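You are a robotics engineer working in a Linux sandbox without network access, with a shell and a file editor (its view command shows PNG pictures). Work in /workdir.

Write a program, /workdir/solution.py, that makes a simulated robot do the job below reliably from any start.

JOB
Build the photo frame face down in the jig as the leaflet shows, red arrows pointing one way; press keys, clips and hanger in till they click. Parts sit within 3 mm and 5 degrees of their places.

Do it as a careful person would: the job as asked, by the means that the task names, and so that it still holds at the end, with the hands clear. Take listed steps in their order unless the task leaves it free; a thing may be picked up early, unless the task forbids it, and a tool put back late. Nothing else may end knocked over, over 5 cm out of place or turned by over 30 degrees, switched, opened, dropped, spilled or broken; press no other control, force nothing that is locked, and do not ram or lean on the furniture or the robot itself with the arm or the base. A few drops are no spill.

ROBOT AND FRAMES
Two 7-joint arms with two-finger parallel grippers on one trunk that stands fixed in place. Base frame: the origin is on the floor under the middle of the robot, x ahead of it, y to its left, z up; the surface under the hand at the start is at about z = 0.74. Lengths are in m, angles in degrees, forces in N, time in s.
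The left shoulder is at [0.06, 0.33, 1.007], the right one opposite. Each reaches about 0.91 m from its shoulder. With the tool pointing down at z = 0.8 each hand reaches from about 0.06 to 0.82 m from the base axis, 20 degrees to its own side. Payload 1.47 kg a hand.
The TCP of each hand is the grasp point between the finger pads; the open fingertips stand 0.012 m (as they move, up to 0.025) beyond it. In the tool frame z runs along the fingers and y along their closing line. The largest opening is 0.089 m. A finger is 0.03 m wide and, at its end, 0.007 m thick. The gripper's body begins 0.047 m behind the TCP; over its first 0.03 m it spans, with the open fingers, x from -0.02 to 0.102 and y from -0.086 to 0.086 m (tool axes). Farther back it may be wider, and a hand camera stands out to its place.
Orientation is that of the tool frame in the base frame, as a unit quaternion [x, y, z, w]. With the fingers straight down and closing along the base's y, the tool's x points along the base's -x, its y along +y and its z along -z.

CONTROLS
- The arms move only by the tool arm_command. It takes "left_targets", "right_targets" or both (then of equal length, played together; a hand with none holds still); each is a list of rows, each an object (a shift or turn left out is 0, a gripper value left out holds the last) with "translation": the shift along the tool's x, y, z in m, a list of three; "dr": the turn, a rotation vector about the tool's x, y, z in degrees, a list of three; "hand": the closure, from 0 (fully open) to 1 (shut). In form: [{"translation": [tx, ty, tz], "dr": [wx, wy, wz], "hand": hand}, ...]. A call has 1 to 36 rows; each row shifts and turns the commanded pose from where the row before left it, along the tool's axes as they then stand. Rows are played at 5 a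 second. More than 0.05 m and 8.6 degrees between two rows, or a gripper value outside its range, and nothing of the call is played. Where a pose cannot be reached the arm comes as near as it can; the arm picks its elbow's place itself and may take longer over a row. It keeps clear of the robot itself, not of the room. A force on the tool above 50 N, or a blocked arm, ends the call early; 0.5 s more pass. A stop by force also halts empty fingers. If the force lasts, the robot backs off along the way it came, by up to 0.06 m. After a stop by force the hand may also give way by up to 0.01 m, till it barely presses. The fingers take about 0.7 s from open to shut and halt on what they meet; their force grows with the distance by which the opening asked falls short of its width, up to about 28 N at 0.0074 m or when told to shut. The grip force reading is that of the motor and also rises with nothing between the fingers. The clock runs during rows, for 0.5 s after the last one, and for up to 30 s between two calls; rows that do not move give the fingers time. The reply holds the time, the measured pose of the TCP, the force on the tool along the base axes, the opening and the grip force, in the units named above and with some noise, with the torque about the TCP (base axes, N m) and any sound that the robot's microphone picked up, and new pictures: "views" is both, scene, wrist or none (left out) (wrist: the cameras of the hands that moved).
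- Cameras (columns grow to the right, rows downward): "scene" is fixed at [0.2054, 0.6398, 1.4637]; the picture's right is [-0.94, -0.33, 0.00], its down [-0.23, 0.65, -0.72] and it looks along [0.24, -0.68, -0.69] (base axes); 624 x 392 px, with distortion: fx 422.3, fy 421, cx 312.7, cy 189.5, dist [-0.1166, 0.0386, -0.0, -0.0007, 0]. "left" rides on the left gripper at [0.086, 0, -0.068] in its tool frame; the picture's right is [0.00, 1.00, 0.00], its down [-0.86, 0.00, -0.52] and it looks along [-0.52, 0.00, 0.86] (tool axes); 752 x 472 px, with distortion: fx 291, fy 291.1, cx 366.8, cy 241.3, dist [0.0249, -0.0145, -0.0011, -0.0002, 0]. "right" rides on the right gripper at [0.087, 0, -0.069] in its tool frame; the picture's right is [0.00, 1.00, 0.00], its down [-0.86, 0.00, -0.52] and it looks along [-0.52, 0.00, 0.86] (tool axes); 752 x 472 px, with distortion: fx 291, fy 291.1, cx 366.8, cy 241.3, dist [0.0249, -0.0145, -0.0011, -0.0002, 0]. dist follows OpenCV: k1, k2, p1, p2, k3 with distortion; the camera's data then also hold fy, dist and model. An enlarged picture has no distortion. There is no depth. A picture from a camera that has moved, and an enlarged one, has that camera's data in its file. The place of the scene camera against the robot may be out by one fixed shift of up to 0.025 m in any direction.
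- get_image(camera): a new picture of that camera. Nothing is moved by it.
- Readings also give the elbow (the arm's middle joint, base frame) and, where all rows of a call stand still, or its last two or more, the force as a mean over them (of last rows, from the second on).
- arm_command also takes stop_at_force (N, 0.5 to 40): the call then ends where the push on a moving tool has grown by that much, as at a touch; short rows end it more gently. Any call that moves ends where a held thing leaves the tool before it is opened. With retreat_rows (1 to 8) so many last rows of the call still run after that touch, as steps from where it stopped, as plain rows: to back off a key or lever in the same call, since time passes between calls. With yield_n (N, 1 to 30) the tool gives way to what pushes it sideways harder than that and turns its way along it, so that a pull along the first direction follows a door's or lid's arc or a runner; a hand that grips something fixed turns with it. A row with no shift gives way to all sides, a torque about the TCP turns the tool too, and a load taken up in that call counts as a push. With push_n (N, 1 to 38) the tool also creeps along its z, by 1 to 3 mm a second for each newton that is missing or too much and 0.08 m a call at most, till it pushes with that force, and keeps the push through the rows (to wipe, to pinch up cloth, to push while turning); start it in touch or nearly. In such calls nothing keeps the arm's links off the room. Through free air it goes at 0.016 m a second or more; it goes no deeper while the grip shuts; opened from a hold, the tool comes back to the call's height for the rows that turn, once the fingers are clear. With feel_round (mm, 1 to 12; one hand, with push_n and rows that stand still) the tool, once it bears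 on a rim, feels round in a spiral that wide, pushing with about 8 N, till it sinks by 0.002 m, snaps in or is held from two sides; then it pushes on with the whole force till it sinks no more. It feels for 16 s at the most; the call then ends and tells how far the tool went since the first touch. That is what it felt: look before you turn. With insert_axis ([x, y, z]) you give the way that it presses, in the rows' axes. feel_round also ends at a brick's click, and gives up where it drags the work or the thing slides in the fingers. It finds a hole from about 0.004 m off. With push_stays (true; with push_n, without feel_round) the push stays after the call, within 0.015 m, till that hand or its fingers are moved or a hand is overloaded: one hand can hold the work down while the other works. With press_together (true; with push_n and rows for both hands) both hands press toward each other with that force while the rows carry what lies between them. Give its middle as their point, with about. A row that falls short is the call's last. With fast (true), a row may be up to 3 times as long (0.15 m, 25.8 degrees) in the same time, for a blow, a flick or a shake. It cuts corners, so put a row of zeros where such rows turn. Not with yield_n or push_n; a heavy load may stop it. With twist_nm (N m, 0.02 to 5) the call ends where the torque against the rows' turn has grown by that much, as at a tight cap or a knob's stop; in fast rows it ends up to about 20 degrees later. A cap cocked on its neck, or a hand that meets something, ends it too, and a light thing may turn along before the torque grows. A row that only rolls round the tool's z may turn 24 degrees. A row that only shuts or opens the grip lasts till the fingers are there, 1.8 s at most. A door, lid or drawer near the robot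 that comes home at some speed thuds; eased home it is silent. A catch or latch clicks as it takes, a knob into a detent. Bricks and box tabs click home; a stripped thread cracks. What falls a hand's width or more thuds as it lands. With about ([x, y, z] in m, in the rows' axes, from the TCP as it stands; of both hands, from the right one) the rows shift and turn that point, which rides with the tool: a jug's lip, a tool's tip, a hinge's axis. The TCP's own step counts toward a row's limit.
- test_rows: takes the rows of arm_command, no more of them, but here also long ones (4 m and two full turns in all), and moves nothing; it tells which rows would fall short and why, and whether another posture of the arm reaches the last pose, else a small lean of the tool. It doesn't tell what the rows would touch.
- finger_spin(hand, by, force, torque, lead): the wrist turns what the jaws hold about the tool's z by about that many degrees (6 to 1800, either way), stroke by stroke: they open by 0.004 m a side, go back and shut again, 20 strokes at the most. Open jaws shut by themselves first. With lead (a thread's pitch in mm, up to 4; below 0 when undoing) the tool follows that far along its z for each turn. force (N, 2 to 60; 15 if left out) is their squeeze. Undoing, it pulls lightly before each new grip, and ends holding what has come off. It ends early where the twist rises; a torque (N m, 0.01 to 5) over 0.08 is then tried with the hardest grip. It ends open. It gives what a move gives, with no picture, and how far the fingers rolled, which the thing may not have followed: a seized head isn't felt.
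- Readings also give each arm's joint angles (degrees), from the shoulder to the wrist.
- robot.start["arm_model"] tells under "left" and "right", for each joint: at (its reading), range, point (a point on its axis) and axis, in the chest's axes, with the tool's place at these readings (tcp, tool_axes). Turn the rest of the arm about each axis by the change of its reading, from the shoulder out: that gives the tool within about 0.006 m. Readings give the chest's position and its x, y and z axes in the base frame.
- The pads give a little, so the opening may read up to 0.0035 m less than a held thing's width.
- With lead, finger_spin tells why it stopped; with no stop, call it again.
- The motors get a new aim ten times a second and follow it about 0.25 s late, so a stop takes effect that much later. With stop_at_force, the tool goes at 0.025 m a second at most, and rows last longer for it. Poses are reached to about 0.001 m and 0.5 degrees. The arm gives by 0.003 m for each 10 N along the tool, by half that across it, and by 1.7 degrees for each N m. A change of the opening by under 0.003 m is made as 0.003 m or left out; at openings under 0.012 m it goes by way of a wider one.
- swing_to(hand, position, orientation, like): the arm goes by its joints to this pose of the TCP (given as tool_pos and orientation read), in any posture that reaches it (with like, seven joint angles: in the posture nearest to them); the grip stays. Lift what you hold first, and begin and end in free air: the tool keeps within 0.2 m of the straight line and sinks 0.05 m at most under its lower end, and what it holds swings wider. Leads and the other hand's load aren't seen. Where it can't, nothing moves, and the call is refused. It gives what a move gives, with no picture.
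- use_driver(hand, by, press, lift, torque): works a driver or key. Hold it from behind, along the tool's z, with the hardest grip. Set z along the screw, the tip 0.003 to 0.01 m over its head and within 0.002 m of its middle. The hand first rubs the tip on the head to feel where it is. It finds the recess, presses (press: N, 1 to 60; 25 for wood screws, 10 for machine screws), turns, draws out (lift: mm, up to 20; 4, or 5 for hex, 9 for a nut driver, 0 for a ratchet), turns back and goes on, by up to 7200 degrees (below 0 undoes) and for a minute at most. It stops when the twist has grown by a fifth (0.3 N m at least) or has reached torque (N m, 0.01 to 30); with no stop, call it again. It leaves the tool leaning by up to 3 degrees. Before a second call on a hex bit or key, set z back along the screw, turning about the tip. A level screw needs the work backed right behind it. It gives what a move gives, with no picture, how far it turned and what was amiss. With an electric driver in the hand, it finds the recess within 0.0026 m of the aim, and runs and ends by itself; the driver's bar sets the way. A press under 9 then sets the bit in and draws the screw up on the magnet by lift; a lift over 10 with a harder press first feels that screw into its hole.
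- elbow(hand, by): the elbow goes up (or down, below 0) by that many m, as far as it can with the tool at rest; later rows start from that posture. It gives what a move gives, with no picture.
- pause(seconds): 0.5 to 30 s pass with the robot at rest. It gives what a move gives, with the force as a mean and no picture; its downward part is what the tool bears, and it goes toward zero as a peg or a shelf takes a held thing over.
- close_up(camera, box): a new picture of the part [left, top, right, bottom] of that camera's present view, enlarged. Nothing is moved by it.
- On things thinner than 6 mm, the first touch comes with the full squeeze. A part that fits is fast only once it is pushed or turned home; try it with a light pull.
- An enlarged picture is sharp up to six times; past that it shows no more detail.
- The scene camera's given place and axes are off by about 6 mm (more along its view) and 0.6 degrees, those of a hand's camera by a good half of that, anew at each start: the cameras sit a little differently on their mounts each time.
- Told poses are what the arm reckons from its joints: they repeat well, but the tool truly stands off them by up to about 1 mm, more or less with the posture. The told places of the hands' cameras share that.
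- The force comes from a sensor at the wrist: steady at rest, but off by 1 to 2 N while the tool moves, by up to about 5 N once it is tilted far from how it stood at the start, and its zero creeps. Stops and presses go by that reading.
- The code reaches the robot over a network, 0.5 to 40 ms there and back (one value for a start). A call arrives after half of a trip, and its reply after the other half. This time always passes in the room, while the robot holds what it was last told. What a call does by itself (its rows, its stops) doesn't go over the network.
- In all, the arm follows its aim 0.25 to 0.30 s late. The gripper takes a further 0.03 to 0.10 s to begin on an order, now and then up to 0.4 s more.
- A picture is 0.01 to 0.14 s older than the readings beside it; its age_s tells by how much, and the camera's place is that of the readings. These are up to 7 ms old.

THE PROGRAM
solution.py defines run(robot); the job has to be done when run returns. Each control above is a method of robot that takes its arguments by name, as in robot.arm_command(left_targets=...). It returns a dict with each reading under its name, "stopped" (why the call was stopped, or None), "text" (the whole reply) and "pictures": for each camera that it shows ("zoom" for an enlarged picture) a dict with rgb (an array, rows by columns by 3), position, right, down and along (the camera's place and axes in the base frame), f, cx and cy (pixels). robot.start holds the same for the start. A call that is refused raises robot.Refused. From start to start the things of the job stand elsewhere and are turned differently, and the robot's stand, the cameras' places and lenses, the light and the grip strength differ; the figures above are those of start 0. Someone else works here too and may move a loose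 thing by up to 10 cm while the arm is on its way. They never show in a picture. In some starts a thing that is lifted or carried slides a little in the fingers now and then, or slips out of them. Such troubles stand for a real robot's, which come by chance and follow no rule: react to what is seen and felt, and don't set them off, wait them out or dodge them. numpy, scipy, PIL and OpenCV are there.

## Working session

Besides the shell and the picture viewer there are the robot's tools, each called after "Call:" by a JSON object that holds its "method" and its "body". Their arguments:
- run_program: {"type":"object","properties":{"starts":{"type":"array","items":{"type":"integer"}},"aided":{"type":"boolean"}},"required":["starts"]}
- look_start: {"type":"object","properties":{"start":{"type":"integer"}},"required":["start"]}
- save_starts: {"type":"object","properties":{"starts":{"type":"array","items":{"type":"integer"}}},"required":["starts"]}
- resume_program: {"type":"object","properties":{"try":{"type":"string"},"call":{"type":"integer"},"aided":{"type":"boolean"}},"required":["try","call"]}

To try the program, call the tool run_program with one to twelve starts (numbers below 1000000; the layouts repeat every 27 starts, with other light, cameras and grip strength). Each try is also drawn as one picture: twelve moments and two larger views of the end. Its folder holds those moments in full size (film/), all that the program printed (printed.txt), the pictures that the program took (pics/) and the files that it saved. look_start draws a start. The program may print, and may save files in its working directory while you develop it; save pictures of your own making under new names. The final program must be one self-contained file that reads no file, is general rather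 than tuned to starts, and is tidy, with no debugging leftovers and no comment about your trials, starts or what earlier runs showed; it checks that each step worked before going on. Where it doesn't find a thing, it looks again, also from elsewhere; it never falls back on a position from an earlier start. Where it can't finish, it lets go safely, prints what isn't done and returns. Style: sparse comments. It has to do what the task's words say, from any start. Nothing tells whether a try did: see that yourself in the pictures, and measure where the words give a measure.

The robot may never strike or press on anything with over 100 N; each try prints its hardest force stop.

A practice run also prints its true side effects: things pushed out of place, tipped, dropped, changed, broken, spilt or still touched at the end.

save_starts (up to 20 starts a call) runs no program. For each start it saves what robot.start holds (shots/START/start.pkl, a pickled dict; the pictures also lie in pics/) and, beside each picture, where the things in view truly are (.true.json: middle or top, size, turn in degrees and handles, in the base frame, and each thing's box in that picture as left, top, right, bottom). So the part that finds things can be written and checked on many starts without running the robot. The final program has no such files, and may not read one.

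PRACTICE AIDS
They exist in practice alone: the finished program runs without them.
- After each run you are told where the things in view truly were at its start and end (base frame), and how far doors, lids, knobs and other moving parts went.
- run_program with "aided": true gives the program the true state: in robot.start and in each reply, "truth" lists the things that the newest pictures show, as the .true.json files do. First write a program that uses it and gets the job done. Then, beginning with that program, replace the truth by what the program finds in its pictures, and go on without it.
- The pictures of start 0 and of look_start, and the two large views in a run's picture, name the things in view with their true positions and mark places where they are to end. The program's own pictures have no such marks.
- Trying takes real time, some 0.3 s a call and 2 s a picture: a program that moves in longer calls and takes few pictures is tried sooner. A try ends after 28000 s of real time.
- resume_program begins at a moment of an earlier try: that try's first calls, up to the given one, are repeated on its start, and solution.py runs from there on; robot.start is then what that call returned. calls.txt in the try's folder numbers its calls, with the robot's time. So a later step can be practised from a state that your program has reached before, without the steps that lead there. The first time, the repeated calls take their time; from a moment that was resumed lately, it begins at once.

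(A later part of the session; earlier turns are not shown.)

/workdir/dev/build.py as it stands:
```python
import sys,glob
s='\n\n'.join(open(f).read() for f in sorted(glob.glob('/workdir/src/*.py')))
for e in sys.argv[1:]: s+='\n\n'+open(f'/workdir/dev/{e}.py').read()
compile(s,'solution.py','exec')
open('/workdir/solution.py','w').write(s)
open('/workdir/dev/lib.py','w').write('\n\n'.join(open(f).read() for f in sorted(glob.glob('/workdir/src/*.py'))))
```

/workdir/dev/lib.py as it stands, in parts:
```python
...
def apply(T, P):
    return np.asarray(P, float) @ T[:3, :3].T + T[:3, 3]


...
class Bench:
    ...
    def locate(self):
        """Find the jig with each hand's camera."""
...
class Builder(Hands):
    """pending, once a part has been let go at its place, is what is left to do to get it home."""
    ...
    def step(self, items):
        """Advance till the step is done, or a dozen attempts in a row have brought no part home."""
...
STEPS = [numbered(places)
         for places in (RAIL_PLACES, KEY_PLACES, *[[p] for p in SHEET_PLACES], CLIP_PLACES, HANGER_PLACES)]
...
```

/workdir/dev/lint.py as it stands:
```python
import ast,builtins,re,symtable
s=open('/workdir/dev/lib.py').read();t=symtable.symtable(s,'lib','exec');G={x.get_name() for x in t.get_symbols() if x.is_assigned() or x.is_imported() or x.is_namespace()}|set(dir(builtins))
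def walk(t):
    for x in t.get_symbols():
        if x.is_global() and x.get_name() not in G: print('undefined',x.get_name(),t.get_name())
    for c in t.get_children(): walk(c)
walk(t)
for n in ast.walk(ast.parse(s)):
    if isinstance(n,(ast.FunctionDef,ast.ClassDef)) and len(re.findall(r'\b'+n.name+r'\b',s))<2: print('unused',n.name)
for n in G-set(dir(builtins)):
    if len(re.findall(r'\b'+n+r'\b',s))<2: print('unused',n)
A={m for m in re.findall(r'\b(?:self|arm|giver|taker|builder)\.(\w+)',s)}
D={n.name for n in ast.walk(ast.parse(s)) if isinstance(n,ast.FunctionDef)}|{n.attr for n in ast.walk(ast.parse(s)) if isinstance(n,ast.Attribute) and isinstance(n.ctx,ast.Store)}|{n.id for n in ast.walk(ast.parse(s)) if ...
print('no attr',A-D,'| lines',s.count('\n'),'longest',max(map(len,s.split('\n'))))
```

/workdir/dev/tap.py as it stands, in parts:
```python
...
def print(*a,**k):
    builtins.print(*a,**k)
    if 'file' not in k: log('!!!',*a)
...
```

```bash
cd /workdir && sed -n 400,470p src/c_arm.py; python3 dev/slips.py | tail -42 | cut -c1-190
```

```text
    def wiggle(self, radius, twist=0.0):
        """From a touch, spiral under a light push, so that what rests on an edge slides off it."""
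        start, tips = self.aim, apply(self.aim, EZ * fingertip(self.gap))
        spiral = arc(radius, span=(0, 1080), count=31) * np.linspace(0.4, 1, 31)[:, None]
        poses = [turned(shifted(start, [x, y, -0.003]), turn(EZ, twist * np.sin(0.9 * i)), tips)
                 for i, (x, y) in enumerate(spiral)]
        self.play(poses + [raised(start, -0.003)], bearing=True)
        self.ease()

    def push(self, force, rows):
        # Under load the arm gives away from its shoulder; the slanted aim makes up for that.
        way = unit(0.34 * unit((self.shoulder - self.T[:3, 3]) * [1, 1, 0]) - EZ)
        self.play([self.aim] * rows, bearing=force > 1, push_n=force, insert_axis=(way @ self.aim[:3, :3]).tolist())

    def push_home(self, clicks):
        """From a touch, push down harder and harder till more clicks than those are heard; then ease off."""
        for force in (13, 22, 30, 38):
            if self.clicks == clicks:
                self.push(force, 6)
        self.push(1, 10)
        return self.clicks > clicks

    def withdraw(self, way):
        """Leave a contact; only in free air does the reading tell where the arm is aimed."""
        self.play(subdivide([self.aim, shifted(self.aim, way)], 0.008, 8))
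        self.aim = pose(self.aim[:3, :3], self.T[:3, 3])

    def routes(self, A, B):
        top = max(A[2, 3], B[2, 3])
        for extra_roll in (0, 360):
            yield sweep(A, B, extra_roll)
        for lift, inward in ((0.0, 0), (0.05, 0), (0.06, 0.08), (0.14, 0), (0.14, 0.12)):
            ends = [shifted(T, [-inward * (T[0, 3] > 0.42), 0, top + lift - T[2, 3]]) for T in (A, B)]
            for extra_roll in (0, 360):
                yield [A] + sweep(*ends, extra_roll) + [B]

    def travel(self, T, then=(), gap=None, step=0.04):
        """Go through free air to T, arriving in a posture from which the poses in then can follow."""
        onward = [T] + list(then)
        best = self.posture_for(onward)
        if best is None:
            raise NoWay(f"{self.name} arm cannot reach {T[:3, 3].round(3)}")
        wide = max(self.gap, gap or 0)
        at_ends = min(self.air.distance(apply(E, self.outline(wide)), 0.03).min() for E in (self.aim, T))
        spacing = min(0.015, at_ends - 0.002)
        fallback = None
        for route in self.routes(self.aim, T):
            q = self.rehearse(self.q, route)
            if q is None or self.rehearse(q, onward) is None or self.rehearse(self.q, route, wide, spacing) is None:
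                continue
            if self.strain(q) < self.strain(best) + (0.3 if self.held is None else 0.8):
                return self.follow(route[1:], gap, step)
            fallback = fallback or route
        if self.swing(T, best, wide, spacing):
            return self.follow([T], gap, step)
        if fallback is None:
            raise NoWay(f"{self.name} arm finds no way to {T[:3, 3].round(3)}")
        self.follow(fallback[1:], gap, step)

    def swing(self, T, goal, gap, spacing):
        """Change posture high above the bench and end above T."""
        for level, inward in ((0.88, 0), (0.95, 0), (0.95, 0.1), (1.05, 0.05), (1.12, 0.15)):
            A, B = [shifted(E, [-inward * (E[0, 3] > 0.42), 0, max(0, level - E[2, 3])]) for E in (self.aim, T)]
            qa, qb = self.rehearse(self.q, [self.aim, A], gap, spacing), self.rehearse(goal, [T, B], gap, spacing)
            if qa is None or qb is None:
                continue
            if all(self.clear(q, self.chain(q)[0], gap, 0.025) for q in np.linspace(qa, qb, 24)):
                self.follow([A])
                try:
                    reply = self.robot.swing_to(hand=self.name, position=B[:3, 3].tolist(), like=qb.tolist(),
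028_start118 key 9.7  PUT  | from [-80. 390.   5.] exp [ 36. 145.   5.] found [ -3. 216.   9.]
028_start121 long rail 30.0  PUT  | from [ 10. 165.  11.] exp [nan nan nan] found [ 11. 381.  11.]
028_start121 long rail 30.0  PUT  | from [ 11. 381.  11.] exp [nan nan nan] found [ -4. -69.  26.]
028_start121 short rail 30.0  PUT  | from [ 10. 309.  11.] exp [nan nan nan] found [-20. 192.  11.]
029_start138 clip 3.4 HO PUT  | from [-142.  180.    5.] exp [-2. 53.  5.] found [ 18. -22.  33.]
029_start138 clip 3.4 HO   | from [-213. -378.   -2.] exp [-173. -325.    5.] found [-200. -392.   -4.]
029_start140 long rail 30.0  PUT  | from [ 10. 165.  10.] exp [nan nan nan] found [ 10. 381.  10.]
029_start140 long rail 30.0    | from [ 10. 381.  10.] exp [nan nan nan] found [36. -4. 19.]
029_start140 clip 3.4 HO PUT  | from [ -97. -376.    5.] exp [-99.   8.   5.] found [-81.   6.  34.]
029_start145 clip 3.4 HO   | from [-201. -280.    1.] exp [-131. -161.    5.] found [-146. -215.   16.]
029_start145 clip 3.4    | from [-146. -215.   16.] exp [-146. -215.    5.] found [-135. -220.   15.]
029_start151 clip 3.4 HO PUT  | from [-176. -312.    5.] exp [-72.   4.   5.] found [-72.  -2.  16.]
029_start152 clip 3.4 HO   | from [-208.  -80.   -4.] exp [-130.  -55.    5.] found [-159.  -56.    5.]
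029_start153 key 9.7 HO   | from [-74. 140.   7.] exp [-67. 121.   5.] found [-68. 118.   7.]
029_start153 clip 3.4 HO PUT  | from [ -59. -155.    5.] exp [-4. -3.  5.] found [-61. -28.  26.]
029_start154 short rail 30.0    | from [ 10. 309.  11.] exp [nan nan nan] found [ 10. 312.  10.]
029_start154 hanger 46.0 HO   | from [-150. -418.    4.] exp [-103. -258.    5.] found [ -76. -287.    5.]
029_start158 clip 4.9    | from [-125. -292.   12.] exp [-122. -293.    5.] found [-135. -290.   15.]
029_start159 long rail 30.0  PUT  | from [140. 405.  11.] exp [nan nan nan] found [29. 51. 26.]
029_start159 short rail 30.0    | from [  9. 237.  11.] exp [nan nan nan] found [ 77. 316.  10.]
030_start163 clip 3.4 HO   | from [ 119. -386.    4.] exp [  78. -281.    5.] found [  97. -344.    5.]
030_start178 short rail 30.0  PUT  | from [ 11. 310.  11.] exp [nan nan nan] found [ -9. 244.  11.]
030_start178 key 9.7  PUT  | from [-143.  381.    6.] exp [-127.  -32.   14.] found [-149.  -12.    5.]
030_start178 clip 4.9    | from [-147.  177.    6.] exp [-148.  176.    5.] found [-157.  193.    5.]
030_start185 short rail 30.0  PUT  | from [ 56. 308.  11.] exp [nan nan nan] found [nan nan nan]
032_start201 short rail 30.0    | from [ 10. 309.  10.] exp [ 10. 309.   4.] found [ 10. 309.  11.]
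032_start202 clip 3.4    | from [-203. -126.   -3.] exp [-203. -128.   -4.] found [-183. -125.    4.]
032_start208 clip 26.8    | from [-132. -342.    5.] exp [-132. -339.    4.] found [-128. -344.    4.]
032_start212 clip 4.9  PUT  | from [-123. -292.   11.] exp [ -75. -178.    4.] found [  47. -130.    5.]
038_start218 long rail 30.0  PUT calls+2 dt 4.4 moved [  -8. -197.   43.] z839  row 12 | from [-34. 446.  11.] exp [-41. 245.  25.] found [nan nan nan]
038_start239 clip 4.9   calls+5 dt 14.9 moved [14. 92. 92.] z879  row 14 | from [-127. -291.   12.] exp [nan nan nan] found [ -92. -199.    5.]
038_start239 clip 3.4 HO PUT calls+25 dt 36.2 moved [-20. 185.  87.] z872  row 8  | from [  23. -184.    6.] exp [20. -3. 34.] found [-74.  -4.  34.]
038_start239 clip 19.1   calls+2 dt 4.4 moved [ 32. 263.  90.] z873  row 11 | from [ -93. -198.    4.] exp [-60.  64.  35.] found [-12.  -2.  34.]
046_start246 clip 3.4 HO  calls+2 dt 4.0 moved [43. 82. 52.] z828 thud row 9  | from [-212. -378.   -4.] exp [-152. -292.   15.] found [-124. -444.   -7.]
046_start256 short rail 30.0  PUT calls+2 dt 3.5 moved [ -41. -146.   43.] z841  row 6  | from [ 10. 310.  10.] exp [-30. 165.   4.] found [-13. 225.  10.]
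046_start256 key 9.7  PUT calls+2 dt 4.2 moved [  28. -255.   44.] z833  row 11 | from [-179.  429.    7.] exp [-147.  170.    4.] found [-202.  171.   -1.]
046_start266 long rail 30.0  PUT calls+2 dt 4.2 moved [  25. -325.   57.] z853  row 11 | from [-75. 388.  10.] exp [-50.  64.  15.] found [  0. -64.  19.]
046_start269 clip 3.4 HO PUT calls+23 dt 35.2 moved [-94. 131.  72.] z861  row 5  | from [  69. -128.    5.] exp [-31.  -1.  34.] found [-154.  -11.    5.]
046_start269 clip 3.4    | from [-170.   16.    5.] exp [-169.   16.    4.] found [-144.   -3.    5.]
```

```bash
cd /workdir && cat > dev/e21.py <<'EOF'
def _run(robot):
    CAP[0]=robot.start['time']+900
    b=Builder(robot);b.home.update(list(STEPS[0].items())[:1]);b.locate();b.stocked=True
    b.last_seen=apply(b.J,[-.05,.064,.015])
    b.step(STEPS[0]);print(list(b.home))
EOF
python3 dev/build.py tap e21; sed -n 212,218p runs/046_start266/calls.txt | cut -c1-200; cat dev/tap.py | head -70
```

```text
212 370.9 s arm_command
213 372.4 s arm_command
214 375.1 s arm_command
215 376.1 s pause
216 377.9 s arm_command
217 378.9 s pause
218 378.9 s close_up
import pickle,time,traceback,builtins
np.set_printoptions(precision=2,suppress=True,linewidth=200)
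LOG=open('log.txt','w');DATA=[];TRUE={};FITS=[];B=[None];CAP=[3800];DEPTH=[0];T0=time.time()
def log(*a): print(' '*DEPTH[0]+' '.join(map(str,a)),file=LOG,flush=True)
def print(*a,**k):
    builtins.print(*a,**k)
    if 'file' not in k: log('!!!',*a)
NAMES={'key':'bow tie key','clip':'back clip','hanger':'toothed brass hanger','long rail':'long frame rail','short rail':'short frame rail','glass':'small glass pane','photo':'mounted photo','back':'photo back'}
class Tap:
    n=0;pics=0;t=0;push=None
    def __init__(s,r): s.r=r
    def __getattr__(s,k):
        f=getattr(s.r,k)
        if k in('start','Refused'): return f
        def g(**a):
            if Tap.t>CAP[0]: raise RuntimeError('practice time cap')
            o=f(**a);Tap.n+=1;Tap.t=o.get('time',Tap.t)
            if k in('get_image','close_up'): Tap.pics+=1;TRUE[Tap.pics-1]=o.get('truth')
            t=[l for l in o['text'].split('\n') if not any(l.startswith(k) for k in('left_','right_','chest','time','left joints','right joints','stops so far'))]
            h='left' if 'left_targets' in a or a.get('hand')=='left' else 'right'
            if Tap.push is not None: Tap.push.append(o[h+'_wrist_force'])
            x={q:a[q] for q in('stop_at_force','push_n','feel_round') if q in a}
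            if k=='swing_to' or (x or t) and k=='arm_command' or k=='pause' and any('heard' in l for l in t):
                log('#',Tap.n,h[0],k if k!='arm_command' else '',list(x.values()),np.array(o[h+'_tool_pos'])*1000,o[h+'_wrist_force'],o[h+'_finger_gap'],'|'.join(t).split('; the commanded')[0][:230])
            return o
        return g
_vo=Arm.view_of
def view_of(self,pic):
    v=_vo(self,pic);v.index=Tap.pics-1;v.arm=self.name;v.call=Tap.n
    DATA.append(dict(index=v.index,arm=self.name,call=Tap.n,C=v.C,tool=v.tool,reading=self.T,told=camera_pose(pic),gap=self.gap,other=(self.other.T,self.other.gap),room={str(k):b for k,b in self.room.named.items()},pic={k:pic.get(k) for k in('f','fy','cx','cy','dist') if pic.get(k) is not None}))
    return v
Arm.view_of=view_of
def rel(P): return (apply(inv(B[0].J),P)*1000).round() if B[0] and B[0].J is not None else P
def terr(kind,T):
    l=[t for t in TRUE.get(Tap.pics-1) or [] if t['name']==NAMES[kind.name]]
    if not l: return ''
    t=min(l,key=lambda t:norm(apply(T,kind.middle)-t['centre']))
    return f"err {((apply(T,kind.middle)-t['centre'])*1000).round(1)} tilt {np.degrees(np.arccos(np.clip(T[2,2],-1,1))):.0f}/{t['tilt']} yaw {heading(T[:,0]):.0f}/{t['yaw']}"
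def show(x):
    if isinstance(x,(Arm,Kind)): return x.name
    if isinstance(x,Part): return f"<{x.kind.name} {rel(x.centre)} up {x.T[2,:3]} {terr(x.kind,x.T)}>"
    if isinstance(x,Grasp): return f"<G {x.arm.name} w{x.width*1000:.1f} {x.worth:.2f} z{x.G[:3,2]} in{inv(x.G)[:3,3]*1000}>"
    if isinstance(x,Pinch): return f"<pinch {x.inward} {x.pitch} {x.flip} {x.edge*1000}>"
    if isinstance(x,View): return f"v{x.index}"
    if isinstance(x,np.ndarray): return str(rel(x)) if x.shape==(3,) else f"T{(x[:3,3]*1000).round()}" if x.shape==(4,4) else ''
    if isinstance(x,dict): return str(len(x))
    if isinstance(x,(list,tuple)): return '['+' '.join(map(show,x))+']'
    return f'{x:.4g}' if isinstance(x,float) else str(x)
def trace(cls,*names):
    for name in names:
        def w(self,*a,_f=getattr(cls,name),_n=name,**k):
            log(f'> {_n} #{Tap.n}',*map(show,a));DEPTH[0]+=1;t=time.process_time()
            try: r=_f(self,*a,**k)
            finally: DEPTH[0]-=1
            if r is not None or time.process_time()-t>3: log(f'< {_n}',show(r),f'{time.process_time()-t:.1f}s')
            return r
        setattr(cls,name,w)
_refit=refit
def refit(model,views,T,sigma,P,frame=None,*a,**k):
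    S,sc=_refit(model,views,T,sigma,P,frame,*a,**k);kind=next((k for k in RAILS+SHEETS+SMALL if k.model is model or getattr(model,"pieces",0) is k.solid.pieces or isinstance(model,Solid) and np.array_equal(model.points,k.solid.points)),None);F=np.eye(3) if frame is None else frame[:3,:3]
    FITS.append((kind.name if kind else model.segments,[v.index for v in views],[{str(k):b for k,b in v.blockers.named.items()} for v in views],T,S,sc))
    if len(FITS)<2 or FITS[-2][1]!=FITS[-1][1] or sc>.6: log(f'fit{len(FITS)-1}',kind.name if kind else 'marks',show(views),f'{sc:.2f}',(apply(S@inv(T),P)-P)@F*1000,np.degrees(logm(S@inv(T)))@F,terr(kind,S) if kind else '')
    return S,sc
trace(Builder,*[n for n in 'locate inspect_small inspect_flat inspect_fallen gather pick hand_over set_down direct_grasp handover_grasps put_rail put_small press_key draw_key plan_pinch take_sheet put_sheet lay_down seat_sheet sweep_rail misplaced'.split() if hasattr(Builder,n)])
trace(Arm,'calibrate')
_wg=Arm.wiggle
def wiggle(self,*a):
    p=self.T[:3,3];_wg(self,*a);log('wiggle',(self.T[:3,3]-p)*1000,self.force)
Arm.wiggle=wiggle
_ph=Arm.push_home
```

Call:
{"method": "resume_program", "body": {"try": "046_start266", "call": 215}}

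```text
start 266: the program ran to its end; ended at 723 s after 206 calls; force stops 0; side effects: none; picture: runs/047_start266/film.png
truly, at the start (base frame, m): short frame rail middle [0.455, 0.155, 0.759], turned 0.0 degrees; long frame rail middle [0.245, 0.013, 0.75], turned 90.0 degrees; short frame rail middle [0.501, 0.226, 0.759], turned 16.0 degrees; long frame rail middle [0.455, 0.299, 0.759], turned 0.0 degrees; small glass pane middle [0.53, -0.297, 0.775], turned 0.0 degrees; mounted photo middle [0.4, -0.297, 0.775], turned 0.0 degrees; photo back middle [0.47, -0.452, 0.776], turned -90.0 degrees; bow tie key middle [0.255, 0.288, 0.746], turned -69.0 degrees; back clip middle [0.618, -0.354, 0.745], turned -157.0 degrees; bow tie key middle [0.394, 0.07, 0.755], turned -149.0 degrees; back clip middle [0.322, -0.374, 0.761], turned 100.0 degrees; bow tie key middle [0.583, 0.102, 0.755], turned 16.0 degrees; back clip middle [0.469, -0.267, 0.754], turned -151.0 degrees; bow tie key middle [0.456, 0.092, 0.755], turned -91.0 degrees; back clip middle [0.553, -0.39, 0.754], turned -101.0 degrees; toothed brass hanger middle [0.374, -0.399, 0.754], turned -54.0 degrees
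truly, at the end (base frame, m): short frame rail middle [0.535, -0.082, 0.768], turned -90.0 degrees; long frame rail middle [0.446, -0.146, 0.768], turned -180.0 degrees; short frame rail middle [0.357, -0.082, 0.768], turned 90.0 degrees; long frame rail middle [0.446, -0.018, 0.768], turned 0.0 degrees; small glass pane middle [0.53, -0.297, 0.775], turned 0.0 degrees; mounted photo middle [0.4, -0.297, 0.775], turned 0.0 degrees; photo back middle [0.47, -0.452, 0.776], turned -90.0 degrees; bow tie key middle [0.255, 0.288, 0.746], turned -69.0 degrees; back clip middle [0.618, -0.354, 0.745], turned -157.0 degrees; bow tie key middle [0.394, 0.07, 0.755], turned -149.0 degrees; back clip middle [0.321, -0.374, 0.76], turned 100.0 degrees; bow tie key middle [0.583, 0.102, 0.755], turned 16.0 degrees; back clip middle [0.47, -0.267, 0.754], turned -151.0 degrees; bow tie key middle [0.456, 0.092, 0.755], turned -91.0 degrees; back clip middle [0.554, -0.39, 0.754], turned -101.0 degrees; toothed brass hanger middle [0.374, -0.399, 0.754], turned -54.0 degrees
['long rail 1', 'long rail 2', 'short rail 3', 'short rail 4']
calls 206 pics 38 t 723 cpu 19 real 1013
```

```bash
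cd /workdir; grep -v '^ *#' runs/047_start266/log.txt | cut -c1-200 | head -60
```

```text
> locate #2
 > calibrate #10
 < calibrate True 0.1s
 > calibrate #23
 < calibrate True 0.1s
< locate None 3.2s
> inspect_fallen #31 [-50.  64.  15.] long rail
< inspect_fallen None 8.9s
> gather #38 long rail 1 [-50.  64.  15.]
> direct_grasp #38 <long rail [-48. 126.  19.] up [ 0.   -1.    0.02] > T[ 0. 64. 10.] [<<run_path>.Grip object at 0x7fe28f976270> <<run_path>.Grip object at 0x7fe28bbe47d0>] 0.003
> direct_grasp #38 <long rail [-48. 126.  19.] up [ 0.   -1.    0.02] > T[ 0. 64. 10.] [<<run_path>.Grip object at 0x7fe28f976270> <<run_path>.Grip object at 0x7fe28bbe47d0>]
> handover_grasps #38 <long rail [-48. 126.  19.] up [ 0.   -1.    0.02] > T[ 0. 64. 10.]
< handover_grasps [<G left w20.0 2.09 z[-0.  1.  0.] in[ 34.03 -10.     7.68]> <G right w30.0 1.98 z[ 0.  0. -1.] in[-34.    -3.    38.67]> T[446. -70. 838.]] 0.5s
> pick #38 <long rail [-48. 126.  19.] up [ 0.   -1.    0.02] > <G left w20.0 2.09 z[-0.  1.  0.] in[ 34.03 -10.     7.68]>
 fit0 long rail [v13 v14] 0.99 [-3.84  0.17  2.67] [ 1.52 -0.36 -0.06] 
 shut 0.02 [0.  0.7 0.1]
> hand_over #53 <G left w20.0 2.09 z[-0.  1.  0.] in[ 34.03 -10.     7.68]> <G right w30.0 1.98 z[ 0.  0. -1.] in[-34.    -3.    38.67]> T[446. -70. 838.]
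 fit1 long rail [v15 v16] 0.89 [-1.31  1.91  0.06] [-0.27 -1.09 -0.8 ] 
 shut 0.03 [ 0.1 -1.2 -0.2]
> put_rail #73 right T[ 0. 64. 10.]
 fit2 marks [v17 v18] 0.95 [-0.45 -0.56  0.34] [-0.01 -0.03 -0.07] 
 fit3 marks [v17 v18] 0.71 [ 0.7  -0.59  0.16] [-0.01  0.01 -0.08] 
 fit4 marks [v17 v18] 0.76 [-1.24  0.38  0.44] [-0.   -0.01 -0.07] 
 fit5 marks [v17 v18] 0.76 [0.33 0.39 0.43] [-0.   -0.02 -0.07] 
 fit6 marks [v17 v18] 0.95 [ 1.13 -0.56  0.34] [-0.01 -0.03 -0.07] 
 fit7 marks [v17 v18] 0.95 [0.35 0.8  0.34] [-0.   -0.03 -0.07] 
 fit8 marks [v17 v18] 0.95 [-1.23  0.79  0.34] [-0.   -0.03 -0.08] 
 fit9 long rail [v19] 0.89 [ 1.56 -0.06  0.53] [-0.14 -0.23 -0.01] 
 wiggle [ 0.  -0.3 -0.5] [-1.   1.4  1.6]
 wiggle [-0.5  0.8  0.1] [-0.5  0.1  0.4]
 wiggle [ 0.5  0.4 -0.2] [-0.2 -0.6  0.4]
< put_rail True 0.4s
> gather #99 short rail 2 [ -0. 270.   5.]
 > inspect_flat #103 [ 11. 237.  11.] [long rail short rail]
> direct_grasp #109 <short rail [ 11. 238.  10.] up [0.   0.02 1.  ] > T[89.  0. 10.] [<<run_path>.Grip object at 0x7fe28bbbdb50> <<run_path>.Grip object at 0x7fe29af8d8b0>] 0.003
< direct_grasp <G left w30.0 1.82 z[ 0.  0. -1.] in[ 0.    3.   38.67]> 0.1s
> pick #109 <short rail [ 11. 238.  10.] up [0.   0.02 1.  ] > <G left w30.0 1.82 z[ 0.  0. -1.] in[ 0.    3.   38.67]>
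 fit10 short rail [v23 v24] 0.99 [ 0.07 -0.15  0.45] [-0.24 -0.25 -0.09] 
 shut 0.03 [0.5 0.5 0.3]
> put_rail #123 left T[89.  0. 10.]
 fit11 marks [v25 v26] 0.86 [0.97 0.07 0.11] [ 0.    0.   -0.12] 
 fit12 marks [v25 v26] 0.86 [-0.58  0.07  0.11] [ 0.    0.   -0.12] 
 fit13 marks [v25 v26] 0.86 [ 0.19 -1.3   0.12] [ 0.    0.   -0.12] 
 fit14 marks [v25 v26] 0.87 [ 1.75 -1.29  0.11] [-0.   -0.   -0.12] 
 fit15 marks [v25 v26] 0.78 [ 1.53  0.05 -0.45] [-0.   -0.01 -0.28] 
 fit16 marks [v25 v26] 0.71 [ 2.01 -0.19  0.56] [ 0.    0.   -0.44] 
 fit17 marks [v25 v26] 0.70 [ 0.58 -0.21  0.6 ] [ 0.01  0.01 -0.47] 
 fit18 short rail [v27] 0.98 [ 0.31 -0.15  0.54] [-0.46 -0.35  0.02] 
 wiggle [ 1.6  2.8 -1.3] [-0.2  0.6  1.4]
 wiggle [ 0.5 -2.7  0. ] [-0.5  1.4  3.2]
 wiggle [1.6 0.5 0.6] [-0.1  0.6  2.3]
< put_rail False 0.3s
> put_rail #147 left T[89.  0. 10.]
 fit19 marks [v28 v29] 0.91 [0.94 0.09 0.11] [ 0.   -0.   -0.17] 
 fit20 marks [v28 v29] 0.91 [-0.62  0.09  0.11] [ 0.    0.   -0.17] 
 fit21 marks [v28 v29] 0.73 [-0.08  0.   -0.26] [-0.   -0.    0.08] 
 fit22 marks [v28 v29] 0.73 [ 1.47  0.   -0.26] [-0.   -0.01  0.08] 
 fit23 marks [v28 v29] 0.91 [2.   0.11 0.09] [-0.01 -0.03 -0.11] 
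 fit24 marks [v28 v29] 0.75 [ 2.01 -0.15  0.57] [ 0.01  0.   -0.51] 
 fit25 marks [v28 v29] 0.75 [ 0.52 -0.16  0.57] [ 0.01  0.01 -0.52] 
```

View /workdir/runs/047_start266/film.png

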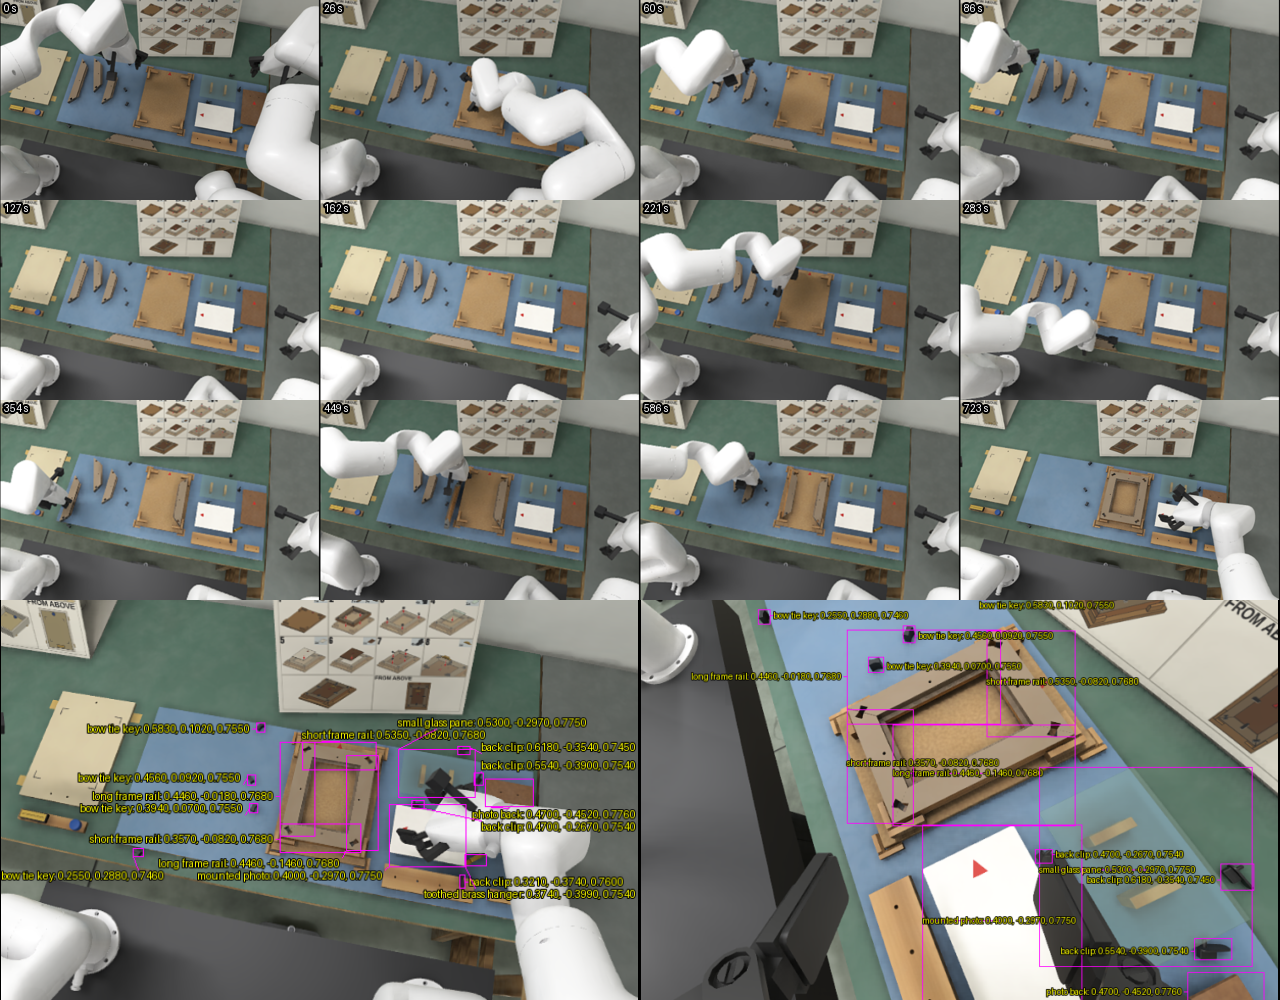

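```bash
cd /workdir && awk '/> put_rail #73/,/> gather #99/' runs/047_start266/log.txt | grep -v 'fit.* marks' | cut -c1-200;  awk '/> put_rail #123/,0' runs/047_start266/log.txt | grep -v 'fit.* marks' | cut -c1-200 | head -70
```

```text
> put_rail #73 right T[ 0. 64. 10.]
 fit9 long rail [v19] 0.89 [ 1.56 -0.06  0.53] [-0.14 -0.23 -0.01] 
 # 85 r  [5] [412.6 -13.1 810.8] [0.2, -0.1, -0.1] 0.03 
 # 86 r  [5] [412.6 -13.9 810. ] [-0.9, 1.2, 1.9] 0.03 
 # 87 r  [5] [412.5 -14.3 807.6] [-0.2, 0.9, 0.8] 0.03 stopped in row 6 (right hand): the force on the tool changed by as much as was asked
 wiggle [ 0.  -0.3 -0.5] [-1.   1.4  1.6]
 # 90 r  [6] [412.5 -16.  800.5] [-0.5, -0.1, 1.2] 0.03 stopped in row 11 (right hand): the force on the tool changed by as much as was asked
 wiggle [-0.5  0.8  0.1] [-0.5  0.1  0.4]
 # 93 r  [6] [413.1 -15.  800.4] [0.4, -0.2, 0.5] 0.03 stopped in row 4 (right hand): the force on the tool changed by as much as was asked
 wiggle [ 0.5  0.4 -0.2] [-0.2 -0.6  0.4]
 # 96 r  [6] [414.  -14.4 800.2] [0.3, -0.4, 0.4] 0.03 stopped in row 5 (right hand): the force on the tool changed by as much as was asked
< put_rail True 0.4s
> gather #99 short rail 2 [ -0. 270.   5.]
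> put_rail #123 left T[89.  0. 10.]
 fit18 short rail [v27] 0.98 [ 0.31 -0.15  0.54] [-0.46 -0.35  0.02] 
 # 136 l  [5] [540.2 -81.6 816.6] [0.1, 0.1, 1.4] 0.03 stopped in row 10 (left hand): the force on the tool changed by as much as was asked
 wiggle [ 1.6  2.8 -1.3] [-0.2  0.6  1.4]
 # 139 l  [6] [541.5 -79.  808.6] [0.1, 0.2, 1.6] 0.03 stopped in row 13 (left hand): the force on the tool changed by as much as was asked
 wiggle [ 0.5 -2.7  0. ] [-0.5  1.4  3.2]
 # 142 l  [6] [541.8 -82.4 808.3] [-0.4, 0.8, 1.5] 0.03 stopped in row 8 (left hand): the force on the tool changed by as much as was asked
 wiggle [1.6 0.5 0.6] [-0.1  0.6  2.3]
 # 145 l  [6] [543.4 -83.1 808.5] [-0.1, 1.1, 1.9] 0.03 stopped in row 7 (left hand): the force on the tool changed by as much as was asked
< put_rail False 0.3s
> put_rail #147 left T[89.  0. 10.]
 fit26 short rail [v30] 0.98 [-0.01  0.04 -0.75] [ 0.2  -1.02 -0.26] 
 # 160 l  [5] [539.8 -81.2 809.7] [0.4, 0.6, 0.1] 0.03 
 # 161 l  [5] [537.8 -81.5 807.2] [0.2, 0.6, 0.0] 0.03 
 # 162 l  [5] [537.5 -81.9 804.5] [-0.2, 0.5, -0.4] 0.03 stopped in row 6 (left hand): the force on the tool changed by as much as was asked
 wiggle [ 0.3  0.4 -2.4] [-0.5  1.3  0.1]
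 # 164 l  [6] [537.7 -81.1 796.3] [-0.2, 1.4, 2.0] 0.03 stopped in row 10 (left hand): the force on the tool changed by as much as was asked
< put_rail True 0.2s
> gather #167 short rail 1 [  0. 270.   5.]
> direct_grasp #167 <short rail [ 57. 309.  10.] up [0.   0.02 1.  ] > T[-89.   0.  10.] [<<run_path>.Grip object at 0x7fe28bbbdb50> <<run_path>.Grip object at 0x7fe29af8d8b0>] 0.003
< direct_grasp <G left w30.0 1.81 z[ 0.  0. -1.] in[ 0.    3.   38.67]> 0.1s
> pick #167 <short rail [ 57. 309.  10.] up [0.   0.02 1.  ] > <G left w30.0 1.81 z[ 0.  0. -1.] in[ 0.    3.   38.67]>
 fit27 short rail [v31 v32] 1.00 [ 0.25 -0.29  0.65] [-0.24 -0.34 -0.06] 
 # 176 l  [3.5] [499.9 228.1 787.9] [0.2, 0.9, 0.1] 0.036 
 shut 0.03 [0.5 0.8 0.1]
 # 180 l  [12] [500.5 228.6 796.2] [-0.1, 0.5, -0.2] 0.03 
> put_rail #181 left T[-89.   0.  10.]
 fit35 short rail [v35] 0.95 [-0.47 -0.15  0.34] [-0.43 -0.34 -0.14] 
 # 194 l  [5] [352.4 -81.9 811.2] [0.1, 0.9, 0.0] 0.03 
 # 195 l  [5] [354.6 -81.2 808.8] [-0.1, 0.8, 0.2] 0.03 
 # 196 l  [5] [354.6 -82.  796.6] [0.2, 1.1, 0.3] 0.03 stopped in row 16 (left hand): the force on the tool changed by as much as was asked
< put_rail True 0.3s
> misplaced #199 4
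 fit43 long rail [v36 v37] 0.99 [ 0.23  0.4  -0.59] [-0.25  0.06  0.04] 
 fit44 long rail [v36 v37] 0.95 [ 0.69  0.   -0.68] [ 0.22 -0.05 -0.11] 
 fit45 short rail [v36 v37] 0.94 [ 0.5  -0.62 -0.48] [-0.02 -0.26 -0.11] 
 fit46 short rail [v36 v37] 0.99 [-0.42 -0.2  -0.55] [0.32 0.35 0.2 ] 
< misplaced [] 0.5s
!!! ['long rail 1', 'long rail 2', 'short rail 3', 'short rail 4']
!!! calls 206 pics 38 t 723 cpu 19 real 1013
```

```bash
cd /workdir && python3 dev/build.py && python3 dev/lint.py; python3 dev/build.py tap; df -h /workdir | tail -1; du -sh runs
```

```text
unused run
unused run
no attr set() | lines 2634 longest 120
/dev/vda        252G  3.3G   78G   5% /
1.7G	runs
```

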